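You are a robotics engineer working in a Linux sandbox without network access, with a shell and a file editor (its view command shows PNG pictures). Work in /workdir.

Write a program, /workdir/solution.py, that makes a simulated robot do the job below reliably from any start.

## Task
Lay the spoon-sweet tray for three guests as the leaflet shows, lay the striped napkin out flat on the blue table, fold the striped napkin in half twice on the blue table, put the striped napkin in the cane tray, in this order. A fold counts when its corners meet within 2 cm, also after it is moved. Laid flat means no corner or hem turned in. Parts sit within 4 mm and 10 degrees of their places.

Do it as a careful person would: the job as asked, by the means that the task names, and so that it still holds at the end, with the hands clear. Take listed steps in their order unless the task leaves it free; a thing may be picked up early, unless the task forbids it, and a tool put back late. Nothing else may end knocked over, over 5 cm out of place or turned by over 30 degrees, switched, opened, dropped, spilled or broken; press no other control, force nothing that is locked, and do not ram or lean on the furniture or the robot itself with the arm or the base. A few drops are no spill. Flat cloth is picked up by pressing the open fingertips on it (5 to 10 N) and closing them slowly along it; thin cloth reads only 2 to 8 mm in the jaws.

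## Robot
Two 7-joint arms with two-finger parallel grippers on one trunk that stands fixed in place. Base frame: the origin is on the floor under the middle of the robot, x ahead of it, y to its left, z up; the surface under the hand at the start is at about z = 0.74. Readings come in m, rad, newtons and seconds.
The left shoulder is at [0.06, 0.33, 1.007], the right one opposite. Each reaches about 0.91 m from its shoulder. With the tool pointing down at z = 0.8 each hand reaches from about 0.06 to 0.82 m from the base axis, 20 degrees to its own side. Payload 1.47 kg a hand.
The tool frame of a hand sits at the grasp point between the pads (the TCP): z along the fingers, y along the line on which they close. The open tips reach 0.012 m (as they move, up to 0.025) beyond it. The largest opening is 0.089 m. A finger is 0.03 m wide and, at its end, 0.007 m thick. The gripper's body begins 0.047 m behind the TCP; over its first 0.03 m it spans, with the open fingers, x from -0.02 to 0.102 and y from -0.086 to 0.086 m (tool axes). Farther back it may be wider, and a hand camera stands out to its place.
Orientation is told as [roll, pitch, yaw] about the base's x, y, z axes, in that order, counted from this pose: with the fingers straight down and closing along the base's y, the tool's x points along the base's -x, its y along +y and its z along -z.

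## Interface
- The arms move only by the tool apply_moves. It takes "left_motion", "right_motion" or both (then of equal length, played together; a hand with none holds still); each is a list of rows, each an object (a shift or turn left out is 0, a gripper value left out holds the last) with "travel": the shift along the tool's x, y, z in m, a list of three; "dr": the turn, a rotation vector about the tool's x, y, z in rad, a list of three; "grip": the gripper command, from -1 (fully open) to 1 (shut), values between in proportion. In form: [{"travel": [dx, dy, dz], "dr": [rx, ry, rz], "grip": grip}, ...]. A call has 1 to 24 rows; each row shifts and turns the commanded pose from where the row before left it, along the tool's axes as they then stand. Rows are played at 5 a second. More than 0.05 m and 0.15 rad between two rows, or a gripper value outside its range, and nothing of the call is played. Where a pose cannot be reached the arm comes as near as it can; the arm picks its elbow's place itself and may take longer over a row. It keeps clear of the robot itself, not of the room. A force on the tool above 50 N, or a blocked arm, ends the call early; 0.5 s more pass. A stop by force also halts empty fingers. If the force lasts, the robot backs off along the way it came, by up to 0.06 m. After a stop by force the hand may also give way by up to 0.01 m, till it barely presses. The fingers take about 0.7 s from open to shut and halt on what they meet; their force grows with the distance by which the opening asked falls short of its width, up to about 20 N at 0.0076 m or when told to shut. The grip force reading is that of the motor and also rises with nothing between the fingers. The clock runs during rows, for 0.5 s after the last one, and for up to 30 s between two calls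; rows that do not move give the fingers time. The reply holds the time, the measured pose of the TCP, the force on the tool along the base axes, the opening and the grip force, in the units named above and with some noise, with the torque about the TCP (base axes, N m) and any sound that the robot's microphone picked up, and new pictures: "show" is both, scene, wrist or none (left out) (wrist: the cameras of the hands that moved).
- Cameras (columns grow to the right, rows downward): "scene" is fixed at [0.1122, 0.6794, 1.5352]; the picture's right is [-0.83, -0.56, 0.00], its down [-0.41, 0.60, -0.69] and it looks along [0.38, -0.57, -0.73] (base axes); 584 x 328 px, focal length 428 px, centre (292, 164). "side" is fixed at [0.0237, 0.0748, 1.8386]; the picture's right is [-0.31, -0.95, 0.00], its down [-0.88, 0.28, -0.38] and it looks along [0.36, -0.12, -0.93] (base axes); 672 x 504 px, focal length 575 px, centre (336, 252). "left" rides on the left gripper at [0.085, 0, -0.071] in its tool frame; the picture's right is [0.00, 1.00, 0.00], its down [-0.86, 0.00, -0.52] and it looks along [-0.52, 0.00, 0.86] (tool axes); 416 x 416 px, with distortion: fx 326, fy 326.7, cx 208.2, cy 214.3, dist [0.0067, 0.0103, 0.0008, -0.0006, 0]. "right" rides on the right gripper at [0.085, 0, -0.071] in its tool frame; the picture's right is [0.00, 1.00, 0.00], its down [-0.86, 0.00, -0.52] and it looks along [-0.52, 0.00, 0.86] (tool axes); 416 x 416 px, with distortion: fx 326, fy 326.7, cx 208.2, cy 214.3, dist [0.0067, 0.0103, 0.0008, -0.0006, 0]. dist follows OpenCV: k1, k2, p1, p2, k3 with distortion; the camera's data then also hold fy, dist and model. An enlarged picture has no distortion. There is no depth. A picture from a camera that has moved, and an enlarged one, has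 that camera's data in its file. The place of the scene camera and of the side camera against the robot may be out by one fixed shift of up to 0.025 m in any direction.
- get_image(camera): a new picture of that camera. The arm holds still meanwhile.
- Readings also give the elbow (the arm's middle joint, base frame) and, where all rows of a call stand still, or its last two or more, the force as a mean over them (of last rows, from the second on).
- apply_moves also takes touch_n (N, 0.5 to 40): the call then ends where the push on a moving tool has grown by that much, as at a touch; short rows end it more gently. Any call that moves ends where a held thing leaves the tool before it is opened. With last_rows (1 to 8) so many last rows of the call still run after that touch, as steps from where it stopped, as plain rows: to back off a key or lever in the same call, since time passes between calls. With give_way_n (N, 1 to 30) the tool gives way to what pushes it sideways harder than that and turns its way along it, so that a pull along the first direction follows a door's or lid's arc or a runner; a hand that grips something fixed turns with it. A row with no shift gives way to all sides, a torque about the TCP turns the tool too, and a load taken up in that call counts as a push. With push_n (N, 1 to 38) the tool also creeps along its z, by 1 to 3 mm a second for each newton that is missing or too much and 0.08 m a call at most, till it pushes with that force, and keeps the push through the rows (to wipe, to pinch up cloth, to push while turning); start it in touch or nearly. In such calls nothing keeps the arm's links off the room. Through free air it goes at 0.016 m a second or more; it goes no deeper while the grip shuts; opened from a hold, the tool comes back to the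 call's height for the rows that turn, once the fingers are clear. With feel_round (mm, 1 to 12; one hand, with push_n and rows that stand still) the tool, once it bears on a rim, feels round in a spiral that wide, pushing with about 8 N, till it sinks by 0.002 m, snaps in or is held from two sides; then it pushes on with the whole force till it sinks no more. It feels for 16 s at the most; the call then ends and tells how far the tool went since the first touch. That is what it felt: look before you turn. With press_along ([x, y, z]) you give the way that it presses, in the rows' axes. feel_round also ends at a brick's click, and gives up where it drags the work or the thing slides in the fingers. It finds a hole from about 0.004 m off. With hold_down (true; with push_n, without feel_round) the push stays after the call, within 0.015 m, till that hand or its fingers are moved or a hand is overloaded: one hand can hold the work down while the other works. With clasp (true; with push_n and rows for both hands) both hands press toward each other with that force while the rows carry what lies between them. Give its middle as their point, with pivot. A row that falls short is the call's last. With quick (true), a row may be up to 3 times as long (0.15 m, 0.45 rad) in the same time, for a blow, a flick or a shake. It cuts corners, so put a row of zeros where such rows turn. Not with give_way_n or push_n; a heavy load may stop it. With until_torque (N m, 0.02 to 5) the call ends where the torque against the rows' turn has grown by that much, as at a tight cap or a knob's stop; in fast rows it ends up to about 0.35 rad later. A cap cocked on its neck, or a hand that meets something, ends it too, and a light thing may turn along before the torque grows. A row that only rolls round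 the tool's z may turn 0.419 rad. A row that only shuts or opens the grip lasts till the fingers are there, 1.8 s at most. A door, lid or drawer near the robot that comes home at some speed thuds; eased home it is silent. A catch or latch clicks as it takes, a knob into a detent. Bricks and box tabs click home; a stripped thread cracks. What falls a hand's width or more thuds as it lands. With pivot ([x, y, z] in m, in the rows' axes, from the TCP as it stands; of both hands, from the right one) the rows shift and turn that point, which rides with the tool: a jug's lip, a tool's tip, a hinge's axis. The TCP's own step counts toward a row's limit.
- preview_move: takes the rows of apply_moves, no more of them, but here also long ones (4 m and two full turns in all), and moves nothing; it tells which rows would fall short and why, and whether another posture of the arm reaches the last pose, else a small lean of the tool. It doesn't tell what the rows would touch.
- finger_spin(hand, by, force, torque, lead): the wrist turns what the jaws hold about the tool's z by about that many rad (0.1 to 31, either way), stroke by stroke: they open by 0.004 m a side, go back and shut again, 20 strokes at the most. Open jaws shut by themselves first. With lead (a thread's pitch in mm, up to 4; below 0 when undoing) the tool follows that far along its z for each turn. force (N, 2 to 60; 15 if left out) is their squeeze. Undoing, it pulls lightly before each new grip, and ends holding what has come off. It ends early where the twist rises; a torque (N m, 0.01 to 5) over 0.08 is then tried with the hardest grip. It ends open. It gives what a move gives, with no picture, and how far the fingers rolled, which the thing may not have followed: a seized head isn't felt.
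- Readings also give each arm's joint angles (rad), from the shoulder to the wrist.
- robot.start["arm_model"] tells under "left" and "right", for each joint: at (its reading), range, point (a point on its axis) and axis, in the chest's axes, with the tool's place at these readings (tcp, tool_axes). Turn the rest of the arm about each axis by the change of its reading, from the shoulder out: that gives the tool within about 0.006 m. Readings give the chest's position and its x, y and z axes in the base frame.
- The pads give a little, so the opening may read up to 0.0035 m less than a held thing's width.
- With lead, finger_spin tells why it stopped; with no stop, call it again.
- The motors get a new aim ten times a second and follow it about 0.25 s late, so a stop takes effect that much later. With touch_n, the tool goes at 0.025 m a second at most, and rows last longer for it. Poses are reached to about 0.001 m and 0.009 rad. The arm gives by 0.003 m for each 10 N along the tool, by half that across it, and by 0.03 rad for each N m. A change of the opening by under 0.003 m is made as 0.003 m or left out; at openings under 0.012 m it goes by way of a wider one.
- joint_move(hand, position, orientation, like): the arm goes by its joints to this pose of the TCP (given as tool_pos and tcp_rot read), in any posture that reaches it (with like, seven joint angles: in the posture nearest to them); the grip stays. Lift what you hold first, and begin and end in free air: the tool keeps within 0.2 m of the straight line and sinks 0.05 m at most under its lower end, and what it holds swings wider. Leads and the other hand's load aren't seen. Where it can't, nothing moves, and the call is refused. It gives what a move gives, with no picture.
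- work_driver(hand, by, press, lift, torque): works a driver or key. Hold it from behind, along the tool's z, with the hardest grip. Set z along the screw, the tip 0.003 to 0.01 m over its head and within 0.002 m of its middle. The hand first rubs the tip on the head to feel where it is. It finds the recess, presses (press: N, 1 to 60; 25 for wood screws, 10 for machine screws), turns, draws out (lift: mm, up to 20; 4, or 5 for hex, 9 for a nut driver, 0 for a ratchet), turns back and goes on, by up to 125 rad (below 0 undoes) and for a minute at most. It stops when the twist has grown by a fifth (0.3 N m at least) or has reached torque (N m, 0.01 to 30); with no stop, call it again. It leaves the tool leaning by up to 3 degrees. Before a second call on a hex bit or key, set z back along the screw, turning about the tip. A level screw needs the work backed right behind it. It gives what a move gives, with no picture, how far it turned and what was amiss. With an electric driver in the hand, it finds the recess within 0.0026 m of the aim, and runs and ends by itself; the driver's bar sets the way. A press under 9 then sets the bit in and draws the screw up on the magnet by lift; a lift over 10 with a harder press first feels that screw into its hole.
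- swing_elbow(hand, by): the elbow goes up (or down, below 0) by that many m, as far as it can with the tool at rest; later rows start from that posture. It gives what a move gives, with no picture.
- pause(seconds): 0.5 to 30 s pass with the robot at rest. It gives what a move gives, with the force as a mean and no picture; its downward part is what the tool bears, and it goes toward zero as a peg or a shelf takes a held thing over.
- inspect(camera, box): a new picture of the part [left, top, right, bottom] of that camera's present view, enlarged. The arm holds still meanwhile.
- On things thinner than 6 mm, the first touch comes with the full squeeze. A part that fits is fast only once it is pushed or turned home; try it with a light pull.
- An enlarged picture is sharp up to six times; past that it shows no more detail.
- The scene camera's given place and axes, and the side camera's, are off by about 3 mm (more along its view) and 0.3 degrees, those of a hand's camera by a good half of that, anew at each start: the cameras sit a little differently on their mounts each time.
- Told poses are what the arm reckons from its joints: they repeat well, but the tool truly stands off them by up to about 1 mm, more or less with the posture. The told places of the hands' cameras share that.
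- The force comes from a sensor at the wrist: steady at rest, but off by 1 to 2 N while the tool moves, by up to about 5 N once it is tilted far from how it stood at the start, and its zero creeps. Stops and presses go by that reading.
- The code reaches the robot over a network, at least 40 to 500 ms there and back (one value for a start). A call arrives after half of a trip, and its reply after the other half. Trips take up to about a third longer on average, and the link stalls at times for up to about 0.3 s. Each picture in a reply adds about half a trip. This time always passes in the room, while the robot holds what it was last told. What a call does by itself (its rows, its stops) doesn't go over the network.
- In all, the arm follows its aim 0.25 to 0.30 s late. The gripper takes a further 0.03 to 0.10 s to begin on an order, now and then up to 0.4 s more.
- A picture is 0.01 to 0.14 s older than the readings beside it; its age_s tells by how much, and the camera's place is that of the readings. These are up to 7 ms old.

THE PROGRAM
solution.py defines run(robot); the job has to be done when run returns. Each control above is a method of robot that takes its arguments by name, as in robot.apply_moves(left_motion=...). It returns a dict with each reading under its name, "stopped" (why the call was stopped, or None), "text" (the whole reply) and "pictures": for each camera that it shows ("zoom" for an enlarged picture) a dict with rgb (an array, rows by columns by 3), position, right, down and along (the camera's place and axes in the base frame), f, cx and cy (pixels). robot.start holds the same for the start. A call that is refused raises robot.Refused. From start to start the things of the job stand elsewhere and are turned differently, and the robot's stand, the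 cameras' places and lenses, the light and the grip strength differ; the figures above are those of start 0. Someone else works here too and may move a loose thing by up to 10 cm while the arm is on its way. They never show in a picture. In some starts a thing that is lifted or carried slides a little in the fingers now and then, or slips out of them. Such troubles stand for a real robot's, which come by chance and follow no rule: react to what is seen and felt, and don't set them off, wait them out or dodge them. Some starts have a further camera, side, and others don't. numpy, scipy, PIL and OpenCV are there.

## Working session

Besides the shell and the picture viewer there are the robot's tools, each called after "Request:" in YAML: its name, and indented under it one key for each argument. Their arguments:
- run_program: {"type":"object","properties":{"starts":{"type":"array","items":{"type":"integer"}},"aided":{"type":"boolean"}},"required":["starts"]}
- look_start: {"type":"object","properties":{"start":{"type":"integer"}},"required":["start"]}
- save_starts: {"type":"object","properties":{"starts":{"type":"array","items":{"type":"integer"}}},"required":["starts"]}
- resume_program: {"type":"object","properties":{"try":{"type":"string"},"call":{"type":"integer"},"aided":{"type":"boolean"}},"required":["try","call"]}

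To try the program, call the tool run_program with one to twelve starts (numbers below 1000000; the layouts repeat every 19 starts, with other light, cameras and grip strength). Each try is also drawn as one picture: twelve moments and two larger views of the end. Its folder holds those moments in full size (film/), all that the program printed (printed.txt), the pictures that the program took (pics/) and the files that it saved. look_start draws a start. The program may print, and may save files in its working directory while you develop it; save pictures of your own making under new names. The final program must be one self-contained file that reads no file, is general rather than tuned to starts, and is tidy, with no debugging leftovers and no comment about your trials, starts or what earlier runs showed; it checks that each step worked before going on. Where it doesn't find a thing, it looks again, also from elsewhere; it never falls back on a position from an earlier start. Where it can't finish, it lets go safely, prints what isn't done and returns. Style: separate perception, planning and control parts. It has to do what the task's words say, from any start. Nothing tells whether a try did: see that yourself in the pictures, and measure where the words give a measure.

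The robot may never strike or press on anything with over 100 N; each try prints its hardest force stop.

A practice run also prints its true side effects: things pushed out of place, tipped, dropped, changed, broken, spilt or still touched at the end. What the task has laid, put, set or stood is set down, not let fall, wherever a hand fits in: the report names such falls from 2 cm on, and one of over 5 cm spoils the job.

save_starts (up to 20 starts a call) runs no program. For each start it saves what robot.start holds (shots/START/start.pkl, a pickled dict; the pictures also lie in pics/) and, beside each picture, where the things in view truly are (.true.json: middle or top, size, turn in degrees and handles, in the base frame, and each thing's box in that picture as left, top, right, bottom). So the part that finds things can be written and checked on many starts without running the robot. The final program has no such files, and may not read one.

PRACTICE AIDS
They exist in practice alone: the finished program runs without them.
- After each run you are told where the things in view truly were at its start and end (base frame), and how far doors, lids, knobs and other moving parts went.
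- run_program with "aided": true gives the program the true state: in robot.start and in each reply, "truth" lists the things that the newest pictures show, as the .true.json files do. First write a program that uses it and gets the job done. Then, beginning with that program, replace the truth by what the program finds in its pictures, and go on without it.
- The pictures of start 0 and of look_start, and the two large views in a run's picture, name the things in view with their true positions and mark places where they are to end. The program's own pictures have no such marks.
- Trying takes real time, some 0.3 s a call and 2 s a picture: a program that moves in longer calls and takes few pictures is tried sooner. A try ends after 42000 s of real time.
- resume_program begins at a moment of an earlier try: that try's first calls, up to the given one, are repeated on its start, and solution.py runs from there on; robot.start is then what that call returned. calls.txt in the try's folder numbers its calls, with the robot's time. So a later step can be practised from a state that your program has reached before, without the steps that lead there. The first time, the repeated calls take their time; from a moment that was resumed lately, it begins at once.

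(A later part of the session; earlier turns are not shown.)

```bash
cd /workdir/dev; for f in xl.py xt.py xk.py xp.py xn.py debug.py mock.py p9_run.py f.sh; do echo "#### $f"; cat $f; done
```

```text
#### xl.py
def restore(robot, name):
    import os, pickle
    B = Bench(robot); B.arms.rest(); f = '/workdir/dev/state_%s.pk' % name
    if os.path.exists(f):
        st = pickle.load(open(f, 'rb')); B.scene.napkin = st.pop('napkin')
        for k, v in st.items():
            kind = {'table': None, 'tray': TRAY, 'block': BLOCK, 'basket': BASKET, 'leaflet': LEAFLET}[k]
            setattr(B.scene, k, Thing(kind or Kind('table', v[2], 0, 0), v[0], v[1]))
    else:
        B.survey(); pickle.dump(dict({k: (t.xy, t.yaw, t.kind.half) for k in ('table', 'tray', 'block', 'basket', 'leaflet') for t in [getattr(B.scene, k)]}, napkin=B.scene.napkin), open(f, 'wb'))
    return B
def corners(robot): return np.array([t for t in robot.truth if t['name'] == 'striped napkin'][0]['own_corners'])
def _truth(self, tag):
    r = self.arms.robot; A = self.arms
    tips = np.array([A.pose(h).p + TIP_LENGTH * A.pose(h).R[:, 2] for h in HANDS])
    r.get_image(camera='right')
    t = [t for t in r.truth or [] if t['name'] == 'striped napkin']
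    note('STAGE', tag, r.n, str(dict(tips=np.round(tips, 4).tolist(), C=t[0]['own_corners'] if t else None, w=[A.opening(h) for h in HANDS])))
def show(F, tag):
    r = F.arms.robot; r.get_image(camera='right'); p = F.arms.pose('right')
    t = [t for t in r.truth or [] if t['name'] == 'striped napkin']
    if not t: return note('SNAP', tag, r.n, 'unseen')
    C = np.array(t[0]['own_corners']); w = F.arms.opening('right'); D = (C - p.p) @ p.R - (0, w / 2, tip_length(w))
    note('SNAP', tag, r.n, '|'.join('%4.0f %4.0f %4.0f' % tuple(-1000 * d[::-1]) for d in D), 'E%.0f' % (1000 * max(dist(u, v) for u in C for v in C)), 'w%.1f' % (1000 * w))
_trace, _fold0, _wuf = NapkinFolder.trace, NapkinFolder.fold, NapkinFolder.work_upper_finger
def _fold(self, cloth, folds):
    self.folding = True
    try: _fold0(self, cloth, folds)
    finally: self.folding = False
def _tr(self, carry, lines, speed=0.15):
    if getattr(self, 'folding', 0):
        note('LANDING', {7: "edge", 9: "slot"}.get(len(carry.down), 'table'))
        _trace(self, carry, carry.up, speed); _truth(self, 'H')
        if 0: pass
        else: _trace(self, carry, carry.down, speed)
    else: _trace(self, carry, lines, speed)
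def _w(self, opening, rows):
    _wuf(self, opening, rows)
    if not opening: show(self, 'shut')
NapkinFolder.fold, NapkinFolder.trace, NapkinFolder.work_upper_finger = _fold, _tr, _w
#### xt.py
# tray testbed: topples the jar and one glass on purpose, twists forks in the jaws, logs the rocking
TOPPLE, TWIST = {}, [0.0, -0.26, 0.0]
_rng = np.random.default_rng(); _count = {}
def truth_of(robot, name): return [t for t in robot.truth or [] if t['name'] == name and 'centre' in t]
_put = TrayLayer.put
def _put2(self, hold, goal):
    k = hold.part.kind.name; _count[k] = _count.get(k, 0) + 1
    if TOPPLE.get(k) == _count[k]:
        arms, hand = self.arms, hold.plan.hand
        arms.go(hand, arms.pose(hand).moved(up=0.045), speed=0.08)
        spot = bare_spot(hold.part.xy, 0.075, self.scene)
        poses = [Pose(lifted(spot, 0.095), y, s * 0.75 * heading(y)) for y in _rng.uniform(0, 6.3, 12) for s in (-1, 1)]
        p = next((p for p in poses if room_alone(hand, p) > 0.01 and clearance([p], hand_points(0.07), self.scene.solids())[0] > 0.01), poses[0])
        self.bench.travel(hand, p.at_height(0.13), load=hold.outline); arms.go(hand, p.at_height(0.078))
        arms.set_opening([hand], 0.08, rows=3); arms.go(hand, arms.pose(hand).moved(up=0.1)); note('TOPPLED', k)
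    return _put(self, hold, goal)
TrayLayer.put = _put2
_gp = grasp_pose
_pick = TrayLayer.pick
def _pick2(self, mark, part, goal):
    global grasp_pose
    def twisted(thing, yaw, tilt):
        import sys
        if thing.kind is FORK and sys._getframe(1).f_code.co_name == 'pick': yaw += TWIST[len(self.scene.forks_in_rack)]
        return _gp(thing, yaw, tilt)
    grasp_pose = twisted
    try: return _pick(self, mark, part, goal)
    finally: grasp_pose = _gp
TrayLayer.pick = _pick2
def forks(self, tag):
    r = self.arms.robot; r.get_image(camera='scene'); tr = truth_of(r, 'serving tray')
    if not tr: return note('FORKS', tag, 'unseen')
    T = Thing(TRAY, np.array(tr[0]['centre'][:2]), np.radians(tr[0]['yaw']))
    note('FORKS', tag, T.xy, sorted(('x%.0f y%.1f yaw%.0f tilt%d' % (*(1000 * (T.inward(t['centre']) - RACK_AT)), wrap(t['yaw'] - tr[0]['yaw'], 180), t['tilt'])) for t in truth_of(r, 'sweet fork') if T.gap(t['centre']) < 0 and t['centre'][2] < 0.815))
_rf = TrayLayer.rock_fork
def _rock(self, slot): _rf(self, slot); forks(self, 'done')
TrayLayer.rock_fork = _rock
def run(robot):
    B = Bench(robot); B.survey(); T = TrayLayer(B)
    try: T.lay(); note('TRAY DONE', robot.n)
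    except Trouble as t: note('TROUBLE', t)
    B.stand_down(); forks(T, 'end')
#### xk.py
LIMIT = 72 * 60
TRAY_TOO = True
_view = NapkinFolder.view
def _timed_view(self):
    if _time.time() - _T0 > LIMIT: raise Trouble('time')
    return _view(self)
NapkinFolder.view = _timed_view
_lay = NapkinFolder.lay_in_basket
def _lay2(self):
    _lay(self); self.find_basket(); show(self, 'laid')
NapkinFolder.lay_in_basket = _lay2
def run(robot):
    OPT.update(rounds=90, again=True)
    B = Bench(robot); B.survey()
    if TRAY_TOO:
        T = TrayLayer(B)
        try: T.lay()
        except Trouble as t: note('TROUBLE', t)
        forks(T, 'end')
    note('TRAY DONE', robot.n, 'edge', near_edge(B.scene.table, -0.2)); robot.tag = 'cloth'
    try: NapkinFolder(B).tidy_away()
    except Trouble as t: note('TROUBLE', t)
    for hand in HANDS: B.park(hand)
#### xp.py
def zoom(F, tag, m, half=45):
    r = F.arms.robot
    for cam in ('scene', 'side'):
        try:
            p = CAMS.get(cam) or CAMS.setdefault(cam, r.get_image(camera=cam)['pictures'][cam])
            d = m - np.array(p['position']); u = p['cx'] + p['f'] * (d @ p['right']) / (d @ p['along']); v = p['cy'] + p['f'] * (d @ p['down']) / (d @ p['along'])
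            h = 0.17 * p['f'] / (d @ p['along']); H, W = p['rgb'].shape[:2]
            r.inspect(camera=cam, box=[int(max(u - h, 0)), int(max(v - h, 0)), int(min(u + h, W)), int(min(v + h, H))]); note('SNAP zoom' + tag, r.n)
        except Exception as e: note(str(e)[:60])
        break
CAMS = {}
def tell(F, tag):
    r = F.arms.robot; r.get_image(camera='right'); t = [t for t in r.truth or [] if t['name'] == 'striped napkin']
    if not t: return note('SNAP', tag, r.n, 'unseen')
    C = np.array(t[0]['own_corners']); e = scooping_place(F.scene.table); D = (C[:, :2] - e) @ turn2(SCOOP_YAW)
    note('SNAP', tag, r.n, '|'.join('%4.0f %4.0f %3.0f' % (*(1000 * d), 1000 * (c[2] - TABLE_Z)) for d, c in zip(D, C)), 'E%.0f' % (1000 * max(dist(u, v) for u in C for v in C)), 'w%.1f' % (1000 * F.arms.opening('right')))
def run(robot):
    robot.tag = 'cloth'
    B = restore(robot, NAME); F = NapkinFolder(B); S = B.scene; A = B.arms
    others = [s for s in S.solids() if s is not S.basket]
    F.site = plan_site(S.table, others); F.pivot = plan_pivot(F.site, others); note('TRAY DONE')
    goal = S.basket.xy + plan_shift(S.basket, F.site, F.pivot, S.table, others)
    if STAGE < 1: F.slide_basket(goal)
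    else: S.basket.xy = goal
    if STAGE > 1: S.napkin = scooping_place(S.table) + (0.11, 0.03)
    cloth = F.view(); F.spines = [bearing(cloth.centre - corners(robot)[:, :2].mean(0))]
    F.fold_across(cloth); cloth = F.view(); tell(F, 'end')
    F.stow(cloth); tell(F, 'stowed')
_sc = NapkinFolder.scoop
def _scoop(self, handle):
    tell(self, 'out'); g = _sc(self, handle); return g
NapkinFolder.scoop = _scoop
#### xn.py
NAME='p304'; STAGE=0
#### debug.py

# ---- debug wrapper (not in the final program)
import pickle as _pk, time as _time, builtins as _bi, traceback as _tb
_log = open('log.txt', 'w'); _T0 = _time.time()
def note(*a):
    if a and a[0] == 'HANG':
        if OPT.get('watch'):
            r = a[1]; A = Arms(r); A.readings = r.last; m = (A.pose('left').p + A.pose('right').p) / 2 - [0, 0, 0.14]; p = _SPY[0].start0
            d = m - p['position']; u = p['cx'] + p['f'] * (d @ p['right']) / (d @ p['along']); v = p['cy'] + p['f'] * (d @ p['down']) / (d @ p['along'])
            try: r.inspect(camera='scene', box=[int(max(u - 85, 0)), int(max(v - 85, 0)), int(min(u + 85, 584)), int(min(v + 85, 328))]); note('SNAP hang', r.n)
            except Exception as e: note(e)
        return
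    if a and a[0] == 'CLOTH':
        c = a[1]; t = [t for t in _SPY[0].truth or [] if t['name'] == 'striped napkin']; C = np.array(t[0]['own_corners']) if t else None
        return note('SNAP view', a[2], 'share %.2f' % c.share, 'box', np.round(2000 * np.sort(c.box().kind.half)).astype(int), 'd', round(1000 * c.flaw().depth),
                    *(['T', t[0]['lies_open'], [round(dist(C[i], C[j]) * 1000) for i, j in ((0, 1), (1, 2), (2, 3), (3, 0), (0, 2), (1, 3))], 'z', np.round((C[:, 2] - .74) * 1000).astype(int)] if t else []))
    with np.printoptions(precision=4, suppress=True, linewidth=200):
        _bi.print(*[round(x, 4) if isinstance(x, float) else x for x in a], file=_log); _log.flush()
Pose.__repr__ = lambda s: 'P(%.4f %.4f h%.4f y%.2f l%.2f,%.2f)' % (s.p[0], s.p[1], s.p[2]-TABLE_Z, s.yaw, *s.lean)
class Spy:
    def __init__(s, robot):
        s._r = robot; s.start = robot.start; s.Refused = robot.Refused; s.n = 0; s.last = robot.start; s.truth = robot.start.get('truth'); s.tag = ''; s.start0 = robot.start.get('pictures', {}).get('scene')
    def __getattr__(s, name):
        f = getattr(s._r, name)
        def call(**kw):
            rep = f(**kw); s.n += 1
            import sys
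            fr = sys._getframe(1); chain = []
            while fr and len(chain) < 9: chain.append(fr.f_code.co_name); fr = fr.f_back
            chain = [c for c in chain if c not in ('play', 'follow', 'go', 'picture', 'run', '_run', '<module>', '_run_code', '_run_module_as_main','<listcomp>','<genexpr>')][:3]
            if 'time_s' in rep:
                s.last = rep; A = Arms(s); A.readings = rep
                hs = [h for h in HANDS if h + '_motion' in kw or kw.get('hand') == h] or (list(HANDS) if name == 'pause' else [])
                ex = [l[:30]+'..'+l[-80:] if 'reach' in l else l[:75] for l in rep['text'].split('\n') if not l.startswith(('time_s','left_','right_','chest','left joints','right joints','stops so'))]
                ex = ['touch' if 'force on the tool changed' in e else e for e in ex]
                note('  #%d t%.0f/%.0f %s' % (s.n, rep['time_s'], _time.time()-_T0, '<'.join(chain)), *['%s %r F%s w%.4f g%.0f' % (h[0].upper(), A.pose(h), str(rep[h+'_ft_force']).replace(' ',''), rep[h+'_width'], rep[h+'_grip_force']) for h in hs], *ex)
            for k, p in rep.get('pictures', {}).items():
                s.truth = rep.get('truth')
                _pk.dump(dict(p, truth=rep.get('truth'), camera=kw.get('camera'), box=kw.get('box'), readings={a: b for a, b in s.last.items() if a.startswith(('left_', 'right_', 'time'))}, chain=chain), open('c%03d.pkl' % s.n, 'wb'))
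                nap = [t for t in rep.get('truth') or [] if t['name'] == 'striped napkin']
                note('  #%d pic %s %s' % (s.n, kw.get('camera'), '<'.join(chain)), *([str(nap[0]['own_corners']).replace(' ',''), nap[0]['lies_open']] if nap and s.tag == 'cloth' else []))
            return rep
        return call
_refresh = Scene.refresh
def _spy_refresh(self, view, thing, held=(), **kw):
    masked = view.without([o for o in (*self.upright(), *held) if o is not thing]); before = (thing.xy, thing.yaw)
    r = _refresh(self, view, thing, held, **kw)
    n = _SPY[0].n; _pk.dump(dict(n=n, kind=thing.kind.name, before=before, after=(thing.xy, thing.yaw), lift=thing.lift, clear=np.packbits(masked.clear), eye=view.eye, axes=view.axes, ok=r), open('f%03d_%s.pk' % (n, thing.kind.name[-4:]), 'wb'))
    return r
Scene.refresh = _spy_refresh
_align = Scene.align_tray
def _spy_align(self, view, landmark, *held):
    masked = view.without([*self.upright(), *held]); b = self.tray.xy; r = _align(self, view, landmark, *held); n = _SPY[0].n
    _pk.dump(dict(n=n, kind=landmark.kind.name, radius=landmark.kind.radius, before=(landmark.xy, landmark.yaw), after=(landmark.xy + self.tray.xy - b, landmark.yaw), lift=0, clear=np.packbits(masked.clear), eye=view.eye, axes=view.axes, ok=r), open('f%03d_align.pk' % n, 'wb'))
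    return r
Scene.align_tray = _spy_align
_SPY = []
_run = run
def run(robot):
    try:
        _SPY.append(Spy(robot)); return _run(_SPY[0])
    except Exception:
        note(_tb.format_exc()); raise

Tip.__repr__ = lambda s: 'Tip(%.3f %.3f t%.1f l%.2f)' % (*s.xy, s.turn, s.likeness)
Line.__repr__ = lambda s: 'Line(%.3f %.3f y%.2f s%.3f h%.3f)' % (*s.middle, s.yaw, s.span, s.height)
def ticket():
    import os
    for i in range(100):
        try: os.close(os.open('/workdir/dev/tickets/%d' % i, os.O_CREAT | os.O_EXCL)); return i
        except FileExistsError: pass
def save(name, *things):
    _pk.dump(things, open(name, 'wb'))
#### mock.py
# kinematic stand-in, only to catch exceptions
import sys; sys.path.insert(0,'/workdir/dev')
from t5 import *
import lib
class Mock:
    class Refused(Exception): pass
    def __init__(s,v):
        s.start=dict(v.picture['readings']); s.r=dict(s.start); s.v=v; s.n=0; s.floor=0.026; s.held=0.002; s.calls=[]
    def put(s,h,p,R):
        s.r[h+'_tool_pos']=list(p); s.r[h+'_tcp_rot']=list(Rotation.from_matrix(R@TOOL_DOWN).as_euler('xyz'))
        P=Pose.from_axes(p,R,0); j=list(s.r[h+'_joint angles']); j[6]=(arm_posture(h,P)[2]-np.pi)*SIDE[h]; j[2]=0; s.r[h+'_joint angles']=j
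    def apply_moves(s,touch_n=None,**kw):
        s.n+=1; s.r=dict(s.r,stopped=None,text=''); L=set()
        for h in HANDS:
            rows=kw.get(h+'_motion')
            if rows is None: continue
            assert 1<=len(rows)<=24; L.add(len(rows))
            p=np.array(s.r[h+'_tool_pos']); R=Rotation.from_euler('xyz',s.r[h+'_tcp_rot']).as_matrix()@TOOL_DOWN
            for r in rows:
                t=np.array(r.get('travel',[0,0,0])); d=np.array(r.get('dr',[0,0,0.])); assert np.linalg.norm(t)<=0.05 and np.linalg.norm(d)<=0.15 and abs(r.get('grip',0))<=1 and len(t)==3,r
                p=p+R@t; R=R@rotation(d)
                if 'grip' in r: s.r[h+'_width']=max((1-r['grip'])/2*MAX_OPENING,s.held); s.r[h+'_grip_force']=20*(r['grip']>0.95)
                if touch_n and p[2]-TABLE_Z<s.floor: p[2]=TABLE_Z+s.floor; s.r['stopped']='as was asked'; break
            s.put(h,p,R); s.calls.append((h,Pose.from_axes(p,R,0),reach_margin(h,Pose.from_axes(p,R,0))))
        assert len(L)==1
        return s.r
    def get_image(s,camera): return {'pictures':{camera:s.v.picture}}
    def pause(s,**k): return s.r
    swing_elbow=joint_move=pause
def setup(d,n):
    for l in open(d+'/log.txt'):
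        if l.startswith('SITE'): x=[float(a) for a in re.findall(r'-?\d+\.\d*',l)]; site=Thing(NAPKIN,np.array(x[:2]),x[2])
    v=load(f'{d}/c{n:03d}.pkl'); t=[t for t in v.truth if t['name']=='striped napkin'][0]
    S=scene_of(d); S.loose=[]; S.seated=[(k,p) for k in (JAR,GLASS,DISH) for p in POCKETS[k.name]]; S.forks_in_block=[]; S.forks_in_rack=list(SLOTS)
    O=[q for q in S.solids() if q is not S.basket]; pv=plan_pivot(site,O); S.basket.xy=S.basket.xy+plan_shift(S.basket,site,pv,S.table,O)
    B=Bench(Mock(v)); B.scene=S; F=NapkinFolder(B); F.site=site; F.pivot=pv; F.spine=0.0; c=Cloth([v],Grid.around(t['centre'][:2],0.28,0.001),S); F.view=lambda:c
    return F,c
if __name__=='__main__':
    d='/workdir/runs/031_start160'
    F,c=setup(d,486); F.flatten(c)
    F,c=setup(d,347); F.flatten(c); F.flatten(c)
    for i in range(5): F.flatten(c)
    F.turn(c,3.0,F.site.xy)
    F,c=setup('/workdir/runs/045_start247',652); F.flatten(c); F.flatten(c)
    F,c=setup(d,401); F.fold(c,0)
    F,c=setup(d,416); F.spines=[0.0]; print(F.raised_end(c)); F.give_up_folds(c); F.last_share=1; F.flatten(c)
    F,c=setup(d,416); F.spines=[-1.57]
    try: F.fold(c,1)
    except Setback as e: print(e)
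    F,c=setup(d,416); F.arms.robot.held=0.003; F.spines=[1.57]; F.fold(c,1); print(F.arms.robot.n)
    F.find_basket=lambda: F.bench.look('right'); F.arms.robot.held=0.004; F.scene.refresh=lambda *a,**k: True
    try: F.stow(setup(d,431)[1])
    except Setback as e: print(e)
    F.refolds=1; F.scoop(scooping_place(F.scene.table)); F.lay_in_basket()
    F.fetch(Thing(NAPKIN,F.scene.basket.xy))
    try: F.slide_basket(F.scene.basket.xy+0.05)
    except Setback as e: print(e)
    T=TrayLayer(F.bench); S=F.scene; S.forks_in_block=list(SLOTS); S.forks_in_rack=[]; F.arms.robot.held=0.0102; F.bench.calibrated=set(HANDS); F.arms.robot.floor=0.1; _p=T.put; T.put=lambda *a:(setattr(F.arms.robot,"floor",0.113),_p(*a)); S.align_tray=lambda *a:True
    _f=F.arms.force; F.arms.force=lambda h: -4000*max(0,(F.arms.pose(h).xy-S.rack_fork(SLOTS[0]).xy)@F.arms.pose(h).R[:2,1]-0.021)*F.arms.pose(h).R[:,1]
    T.stand_fork(SLOTS[0])
    S.forks_in_rack=list(SLOTS); T.fork_holds={s:T.fork_holds[SLOTS[0]] for s in SLOTS}; _fl=S.fork_lean; S.fork_lean=lambda v,s:_fl(v,s)+0.01*(s==SLOTS[0]); T.straighten_forks(); print('ok')
#### p9_run.py


def run(robot):
    bench, steps = Bench(robot), ["the tray is not laid", "the napkin is not laid flat, folded and stowed"]
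    try:
        bench.survey()
        tray = TrayLayer(bench)
        tray.lay()
        steps.pop(0)
        NapkinFolder(bench, tray.straighten_forks).tidy_away()
        tray.straighten_forks()
    except (Trouble, robot.Refused) as trouble:
        print(f"Not done: {', and '.join(steps)} ({trouble}).")
    finally:
        bench.stand_down()
#### f.sh
f () 
{ 
    awk -v lo=$2 -v hi=$3 '/^  #/{n=substr($1,2)+0} n>=lo&&n<=hi' ../runs/$1/log.txt | grep -v -E 'touch_down|rise<|park<|travel<view| pic |^EDGE' | sed -E 's/ t[0-9]+\/[0-9]+//; s/0\.([0-9]{3})[0-9]/.\1/g; s/ l-?0\.0[01],-?0\.0[01]//g' | cut -c1-230
}
```

```bash
cd /workdir/dev; cat p2b_napkin.py p4_control.py
```

```text
NAPKIN_SIDE = 0.27
NAPKIN = Kind("napkin", (NAPKIN_SIDE / 2, NAPKIN_SIDE / 2), 0.0, 0.002, period=np.pi / 2)
SHORTEST_SIDES = np.array([(0.264, 0.264), (0.122, 0.255), (0.12, 0.12)])
LONGEST_SIDES = np.array([(0.29, 0.29), (0.15, 0.292), (0.152, 0.158)])
DEEPEST_FLAWS = (0.0068, 0.016, 0.016)
STRIPE_FROM_HEM = {True: 0.0445, False: 0.032}
REDNESS = np.array([1.0, -1.0, 0.0])


def is_cloth(colour):
    return colour @ WARMTH > 0.3


@dataclass
class Tip:
    """A place where the napkin's outline juts out: the way it points, the angle that the outline turns by,
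    and how much it looks like one of the napkin's own corners."""
    xy: np.ndarray
    outward: np.ndarray
    turn: float
    likeness: float


@dataclass
class Flaw:
    """A place on the napkin's proper outline, and how far inside of it the cloth ends."""
    xy: np.ndarray
    outward: np.ndarray
    depth: float


class Cloth:
    """The napkin as views from above show it: the patch of warm colour on the table that has the most red in it."""

    def __init__(self, views, grid, scene):
        self.grid, self.view = grid, views[0]
        in_picture = colour_field(views, grid, 0.001, lambda colour: 1) > 0
        views = [view.without(scene.solids()) for view in views]
        warm, gap = colour_field(views, grid, 0.001, is_cloth) > 0.5, scene.table.gap(grid.xy)
        warm = warm & (gap < -0.013) | ndimage.binary_opening(warm & (gap < -0.002), iterations=7)
        self.red = colour_field(views, grid, 0.001, lambda colour: np.clip((colour @ REDNESS - 0.5) / 0.4, 0, 1))
        labels, count = ndimage.label(ndimage.binary_opening(warm, iterations=2))
        reds = ndimage.sum_labels(self.red, labels, np.arange(1, count + 2))
        self.mask = ndimage.binary_fill_holes(labels == reds.argmax() + 1)
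        self.share = self.mask.sum() * (grid.cell / NAPKIN_SIDE) ** 2
        self.found = self.share > 0.08
        self.whole = self.found and in_picture[ndimage.binary_dilation(self.mask, iterations=3)].all()
        self.inside = (ndimage.distance_transform_edt(self.mask) - ndimage.distance_transform_edt(~self.mask)) * grid.cell
        if self.found:
            self.centre = grid.xy[self.mask].mean(0)
            self.outline = grid.xy[self.mask & ~ndimage.binary_erosion(self.mask)]

    def box(self):
        return box_round(self.outline)

    def corners(self):
        """The outline's four outermost points, counterclockwise."""
        ways = heading(self.box().yaw + (np.arange(4) + 0.5) * np.pi / 2)
        return self.outline[(self.outline @ ways).argmax(0)]

    def corners_toward(self, way):
        """The two corners of the side that faces a way."""
        return sorted(self.corners(), key=lambda corner: corner @ heading(way))[2:]

    def tips(self):
        """The places that stay outermost over a wide range of directions, counterclockwise."""
        ways = heading(np.arange(120) * np.pi / 60)
        outermost, tips = self.outline[(self.outline @ ways).argmax(0)], []
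        close = np.linalg.norm(outermost[:, None] - outermost, axis=-1) < 0.008
        while close.sum(1).max() >= 8:
            group = close[close.sum(1).argmax()].copy()
            outward = unit(ways[:, group].sum(1))
            xy = self.outline[(self.outline @ outward).argmax()]
            tips.append(Tip(xy, outward, group.sum() * np.pi / 60, self.corner_likeness(xy)))
            close[group] = close[:, group] = False
        return sorted(tips, key=lambda tip: bearing(tip.outward))

    def corner_likeness(self, xy):
        """How well two hems at a right angle, with the first stripe at its proper distance, fit at a point."""
        spots = xy + patch((-0.002, 0, 0.002), (-0.002, 0, 0.002))
        angles, short, best = np.arange(0, 2 * np.pi, 0.06), np.linspace(0.003, 0.024, 6), 0.0
        cloth, red = self.mask.astype(np.float32), self.red
        for red_hem, mirror in itertools.product((True, False), (1, -1)):
            stripe = STRIPE_FROM_HEM[red_hem]
            long = np.linspace(0.003, stripe + 0.005, 10)
            tests = [(1 - cloth, patch(short - 0.004, (-0.003, -0.007))), (1 - cloth, patch((-0.003, -0.007), long - 0.004)),
                     (cloth, patch(short, 0.002)), (cloth, patch(0.002, long)),
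                     (cloth - red, patch(short[:4], np.linspace(0.008, stripe - 0.01, 4))),
                     (red, patch(short[:4], (stripe - 0.003, stripe + 0.003))),
                     (0.3 + 0.7 * red if red_hem else 1 - red, patch(short, 0.0015))]
            axes = np.stack([heading(angles).T, mirror * heading(angles + np.pi / 2).T], 1)
            shares = [self.grid.read(layer, spots[:, None, None] + points @ axes).mean(-1) for layer, points in tests]
            best = max(best, np.prod(shares, 0).max())
        return best

    def frame(self):
        """The points where straight lines along the four sides meet."""
        corners, lines = self.corners(), []
        for a, b in zip(corners, np.roll(corners, -1, 0)):
            along, across = ((self.outline - a) @ turn2(bearing(b - a))).T
            on_side = (np.abs(along - dist(a, b) / 2) < 0.43 * dist(a, b) + 0.002) & (np.abs(across) < 0.05)
            along, across = np.append(along[on_side], (0, 1e-3 + dist(a, b))), np.append(across[on_side], (0, 0))
            slope, offset = 0.0, np.median(across)
            for _ in range(6):
                slope, offset = np.polyfit(along, across, 1, w=1 / np.hypot(1, (across - slope * along - offset) / 0.002))
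            normal = turn2(bearing(b - a)) @ (-slope, 1)
            lines.append((*normal, normal @ a + offset))
        pairs = [np.array([lines[k - 1], lines[k]]) for k in range(4)]
        return np.array([np.linalg.lstsq(pair[:, :2], pair[:, 2], rcond=None)[0] for pair in pairs])

    def flaw(self):
        """The place where the napkin falls shortest of its frame."""
        frame = self.frame()
        spots = np.vstack(np.linspace(frame, np.roll(frame, 1, 0), 40))
        worst = spots[self.grid.read(self.inside, spots).argmin()]
        ranges = np.linalg.norm(self.outline - worst, axis=1)
        near = self.outline[ranges < 1.15 * ranges.min() + 1e-4].mean(0)
        return Flaw(worst, unit(unit(worst - near) + unit(worst - self.centre)), -self.grid.read(self.inside, worst))

    def diagonal(self, about):
        """The way of the diagonal that runs nearest to a given way."""
        return about + wrap(self.box().yaw + np.pi / 4 - about, np.pi / 2)

    def has_size(self, folds, slack=0.0):
        """Whether the sides are as long as those of the napkin folded so many times."""
        framed, outer = (np.sort(np.linalg.norm(four - np.roll(four, 1, 0), axis=1)) for four in (self.frame(), self.corners()))
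        return ((framed > SHORTEST_SIDES[folds].repeat(2) - slack).all()
                and (np.maximum(framed, outer) < LONGEST_SIDES[folds].repeat(2) + slack).all())

    def fits_box(self, folds):
        """Whether the rectangle round the napkin is about that of the one folded so many times, even if a corner droops."""
        sides = 2 * np.sort(self.box().kind.half)
        return (0.9 * SHORTEST_SIDES[folds] < sides).all() and (sides < LONGEST_SIDES[folds] + 0.005).all()

    def lies_folded(self, folds, slack=0.0):
        """Whether the outline is that of the napkin folded so many times, with no corner or hem turned in."""
        return self.has_size(folds, slack) and self.flaw().depth < DEEPEST_FLAWS[folds] + slack

    def same_as(self, other):
        return other is not None and np.abs(other.grid.read(other.inside, self.outline)).mean() < 0.004

    def agrees_with(self, view, scene):
        """Whether a closer view still shows the napkin's edge where it was."""
        colour, seen = view.without(scene.solids()).sample(lifted(self.grid.xy, 0.001))
        band = seen & (np.abs(np.abs(self.inside) - 0.012) < 0.005) & (scene.table.gap(self.grid.xy) < -0.005)
        return band.sum() < 300 or (is_cloth(colour) == self.mask)[band].mean() > (0.85 if self.share > 0.9 else 0.72)


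def edge_error(view, table, near):
    """How much farther out than it is thought to be a view shows the table's edge round a point of it."""
    grid = Grid.around(near, 0.16, 0.001)
    top = ndimage.binary_opening(colour_field([view], grid, 0.0, is_table) > 0.5, iterations=2)
    gap = table.gap(grid.xy)
    outermost = np.where(top & (gap < 0.015), gap, -1.0).max(0)
    found = outermost[(outermost > -0.012) & (table.gap(grid.xy[-1]) < -0.02)]
    return float(np.median(found)) if len(found) > 30 else 0.0


def stripes_in(view, scene):
    """The smallest rectangle round the napkin's stripes near the cane tray, or None if none lie in that tray."""
    grid = Grid.around(scene.basket.xy, 0.16, 0.001)
    view = view.without([solid for solid in scene.solids() if solid is not scene.basket])
    red = grid.xy[ndimage.binary_opening(colour_field([view], grid, 0.01, lambda colour: colour @ REDNESS > 1.0) > 0.5, iterations=2)]
    if (scene.basket.gap(red) < -0.01).sum() > 200:
        return box_round(red)


def lies_stowed(stripes, basket):
    return (stripes is not None and basket.gap(stripes.corners()).max() < 0.0
            and 0.028 < min(stripes.kind.half) and abs(max(stripes.kind.half) - NAPKIN_SIDE / 4) < 0.011)

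# ======================================================================================
# Control
# ======================================================================================

ROW_TIME = 0.2
ROWS_PER_CALL = 24
ROW_TURN = 0.14
STILL = {"travel": [0.0, 0.0, 0.0]}
HOVER = 0.095


def grip_command(opening):
    return float(np.clip(1 - 2 * opening / MAX_OPENING, -1, 1))


def row_between(a, b):
    return {"travel": (a.R.T @ (b.p - a.p)).tolist(), "dr": Rotation.from_matrix(a.R.T @ b.R).as_rotvec().tolist()}


class Arms:
    """Moves the hands along straight stretches and keeps the newest readings."""

    def __init__(self, robot):
        self.robot = robot
        self.readings = robot.start

    def pose(self, hand):
        p = np.array(self.readings[hand + "_tool_pos"])
        R = Rotation.from_euler("xyz", self.readings[hand + "_tcp_rot"]).as_matrix() @ TOOL_DOWN
        last_joint = self.readings[hand + "_joint angles"][6] * (1 if hand == "left" else -1)
        return Pose.from_axes(p, R, bearing(p - 0.2 * R[:, 2] - SHOULDER[hand]) + np.pi + last_joint)

    def opening(self, hand):
        return self.readings[hand + "_width"]

    def squeeze(self, hand):
        return self.readings[hand + "_grip_force"]

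    def force(self, hand):
        return np.array(self.readings[hand + "_ft_force"])

    def play(self, rows, **options):
        """Plays rows and tells how the call ended: done, touch, lost, short or blocked."""
        self.readings = self.robot.apply_moves(**{hand + "_motion": r for hand, r in rows.items()}, **options)
        stopped = self.readings["stopped"]
        if stopped:
            return "touch" if "as was asked" in stopped else "lost" if "held" in stopped else "blocked"
        return "short" if "out of reach" in self.readings["text"] else "done"

    def rows(self, ways, speed, opening=None):
        """Rows of equal number that take each hand through its poses."""
        tracks = {hand: [self.pose(hand)] for hand in ways}
        for goals in zip(*ways.values()):
            goals = {hand: wound(hand, goal) for hand, goal in zip(ways, goals)}
            steps = 1
            for hand, b in goals.items():
                a = tracks[hand][-1]
                steps = max(steps, dist(a.p, b.p) / (speed * ROW_TIME),
                            (abs(b.yaw - a.yaw) + dist(a.lean, b.lean)) / ROW_TURN)
            steps = int(np.ceil(steps))
            for hand, b in goals.items():
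                a = tracks[hand][-1]
                tracks[hand] += [a.mix(b, (i + 1) / steps) for i in range(steps)]
        grip = {} if opening is None else {"grip": grip_command(opening)}
        return {hand: [dict(row_between(a, b), **grip) for a, b in zip(track, track[1:])] for hand, track in tracks.items()}

    def follow(self, ways, speed=0.22, opening=None, **options):
        rows = self.rows(ways, speed, opening)
        count = len(next(iter(rows.values())))
        for first in range(0, count, ROWS_PER_CALL):
            outcome = self.play({hand: r[first:first + ROWS_PER_CALL] for hand, r in rows.items()}, **options)
            if outcome != "done":
                return outcome
        return "done"

    def follow_through(self, ways, speed):
        """Follows ways also on from where a call ended early, since the jaws' hold on thin cloth is not always felt."""
        lead = next(iter(ways))
        while ways[lead] and self.follow(ways, speed) not in ("done", "blocked"):
            note('TRACE', self.readings['stopped'])
            nearest = np.argmin([dist(pose.p, self.pose(lead).p) for pose in ways[lead]])
            ways = {hand: way[max(nearest, 1):] for hand, way in ways.items()}

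    def go(self, hand, *poses, **options):
        return self.follow({hand: poses}, **options)

    def settle(self, hand, pose, point=(0.0, 0.0, 0.0), tolerance=0.0004):
        """Takes out what the joints' friction leaves of a move, judged at a point that rides with the tool."""
        for _ in range(4):
            now = self.pose(hand)
            off = pose.p + pose.R @ point - now.p - now.R @ point
            if np.linalg.norm(off * [1, 1, 0.3]) < tolerance:
                break
            self.go(hand, now.at(now.p + off))

    def set_opening(self, hands, opening, rows=2, **options):
        """Opens or shuts the jaws evenly over a number of rows."""
        ramps = {hand: np.linspace(grip_command(self.opening(hand)), grip_command(opening), rows + 1)[1:]
                 for hand in hands}
        return self.play({hand: [{"grip": float(g)} for g in ramp] for hand, ramp in ramps.items()}, **options)

    def rest(self, seconds=0.5):
        self.readings = self.robot.pause(seconds=seconds)

    def raise_elbow(self, hand):
        """Swings the elbow back over the line from shoulder to hand if it has drifted aside."""
        pose = self.pose(hand)
        ahead = unit((pose.p - 0.247 * pose.R[:, 2] - SHOULDER[hand])[:2])
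        elbow = np.array(self.readings[hand + "_elbow"]) - SHOULDER[hand]
        if abs(ahead[0] * elbow[1] - ahead[1] * elbow[0]) > 0.06:
            try:
                self.readings = self.robot.swing_elbow(hand=hand, by=0.15)
            except self.robot.Refused:
                pass

    def unwind(self, hand):
        """Where the shoulder has wound up, brings it back with the hand staying where it is, high in free air."""
        joints, pose = list(self.readings[hand + "_joint angles"]), self.pose(hand)
        if abs(joints[2]) > 0.6:
            joints[:3] = -SIDE[hand] * bearing(arm_links(hand, pose)[0]), 0.0, 0.0
            joints[4] = 0.0
            try:
                self.readings = self.robot.joint_move(hand=hand, position=self.readings[hand + "_tool_pos"],
                                                      orientation=self.readings[hand + "_tcp_rot"], like=joints)
            except self.robot.Refused:
                pass
            note('UNWIND', hand, self.readings[hand + "_joint angles"])

    def picture(self, hand):
        return self.robot.get_image(camera=hand)["pictures"][hand]


class Setback(Exception):
    """An attempt that failed in a way that another one may mend."""


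def persist(complaint, step, *arguments, attempts=6):
    """Repeats a step after each setback, and gives up with the complaint in the end."""
    for _ in range(attempts):
        try:
            return step(*arguments)
        except Setback as setback:
            note('SETBACK', setback)
            reason = setback
    raise Trouble(f"{complaint}: {reason}")


class Bench:
    """The arms, their cameras and the scene: looking, and getting about."""

    def __init__(self, robot):
        self.arms, self.scene = Arms(robot), Scene()
        self.mounts = {hand: np.zeros(6) for hand in HANDS}
        self.tints = {hand: TABLE_TINT for hand in HANDS}
        self.calibrated = set()

    def look(self, hand):
        arms = self.arms
        view = View(arms.picture(hand), hand, arms.pose(hand), arms.opening(hand), self.mounts[hand], self.tints[hand])
        self.tints[hand] = view.tint
        return view

    def travel(self, hand, goal, opening=None, load=np.zeros((0, 3))):
        """Takes a hand, with the points of its load, over whatever stands in between."""
        arms = self.arms
        body = np.vstack([hand_points(arms.opening(hand) if opening is None else opening), load])
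        for attempt in range(3):
            if attempt:
                arms.raise_elbow(hand)
                arms.go(hand, arms.pose(hand).moved(0.02 * unit(EASY_REACH[hand] - arms.pose(hand).xy), 0.005), speed=0.06)
            route = plan_route(hand, arms.pose(hand), goal, body, self.scene.solids())
            if opening is not None and route[0].height > arms.pose(hand).height + 0.005:
                arms.go(hand, route[0])
            if arms.go(hand, *route, opening=opening) != "short" or dist(arms.pose(hand).p, goal.p) < 0.01:
                break

    def park(self, hand):
        if dist(self.arms.pose(hand).p, PARKED[hand].p) > 0.02:
            self.travel(hand, PARKED[hand])
        self.arms.unwind(hand)

    def take_turn(self, hand):
        """Clears the table for one hand."""
        self.park(HANDS[hand == "left"])

    def survey(self):
        """Looks the whole table over with both hands, from other places again while something is missing."""
        arms = self.arms
        arms.follow({hand: [arms.pose(hand).at_height(0.36)] for hand in HANDS})
        arms.follow({hand: [survey_pose(hand, SURVEY_SPOTS[hand][0], 0.1)] for hand in HANDS}, opening=MAX_OPENING)
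        for shift, slant in ((0.0, 0.1), (0.06, -0.1)):
            views = []
            for hand in HANDS:
                arms.raise_elbow(hand)
                for spot in SURVEY_SPOTS[hand]:
                    arms.go(hand, survey_pose(hand, np.add(spot, shift), slant))
                    views.append(self.look(hand))
                arms.go(hand, PARKED[hand])
            if self.scene.survey(views, strays=shift > 0):
                break
        note('survey', [(t.kind.name, t.xy, round(t.yaw, 2), round(getattr(t, 'match', 0), 2)) for t in self.scene.standing()])

    def calibrate(self, hand, tray):
        """Finds how a hand's camera truly sits, from views of a tray with the tool turned on the spot."""
        if hand in self.calibrated:
            return
        views = []
        for pose in calibration_poses(hand, tray, self.scene.solids()):
            self.travel(hand, pose, MAX_OPENING)
            view, before = self.look(hand), tray.xy
            if self.scene.refresh(view, tray):
                views = (views if dist(before, tray.xy) < 0.009 else []) + [view.without(self.scene.upright())]
        if len(views) >= 3:
            mount = np.zeros(6)
            found = fit(views, tray, (0.008, 0.004, 0.002, 0.002), mount=mount)
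            note('mount', hand, mount * 1000, found.score)
            if found.score > 0.7 and np.linalg.norm(mount[:3]) < 0.006:
                tray.xy, tray.yaw, self.mounts[hand] = found.xy, found.yaw, mount
                self.calibrated.add(hand)

    def let_go(self, hand, opening):
        """Opens the jaws and draws them up off what they held."""
        arms = self.arms
        arms.set_opening([hand], opening, rows=4)
        arms.go(hand, arms.pose(hand).moved(up=0.04), speed=0.08)
        arms.go(hand, arms.pose(hand).moved(up=HOVER - 0.04))

    def stand_down(self):
        """Lowers whatever the hands still hold until it rests, lets go of it, and clears the table."""
        arms = self.arms
        for hand in HANDS:
            if arms.squeeze(hand) > 4 and arms.opening(hand) > 0.001:
                arms.go(hand, arms.pose(hand).at_height(0.03), speed=0.02, touch_n=4)
                self.let_go(hand, arms.opening(hand) + 0.015)
        for hand in HANDS:
            self.park(hand)
```

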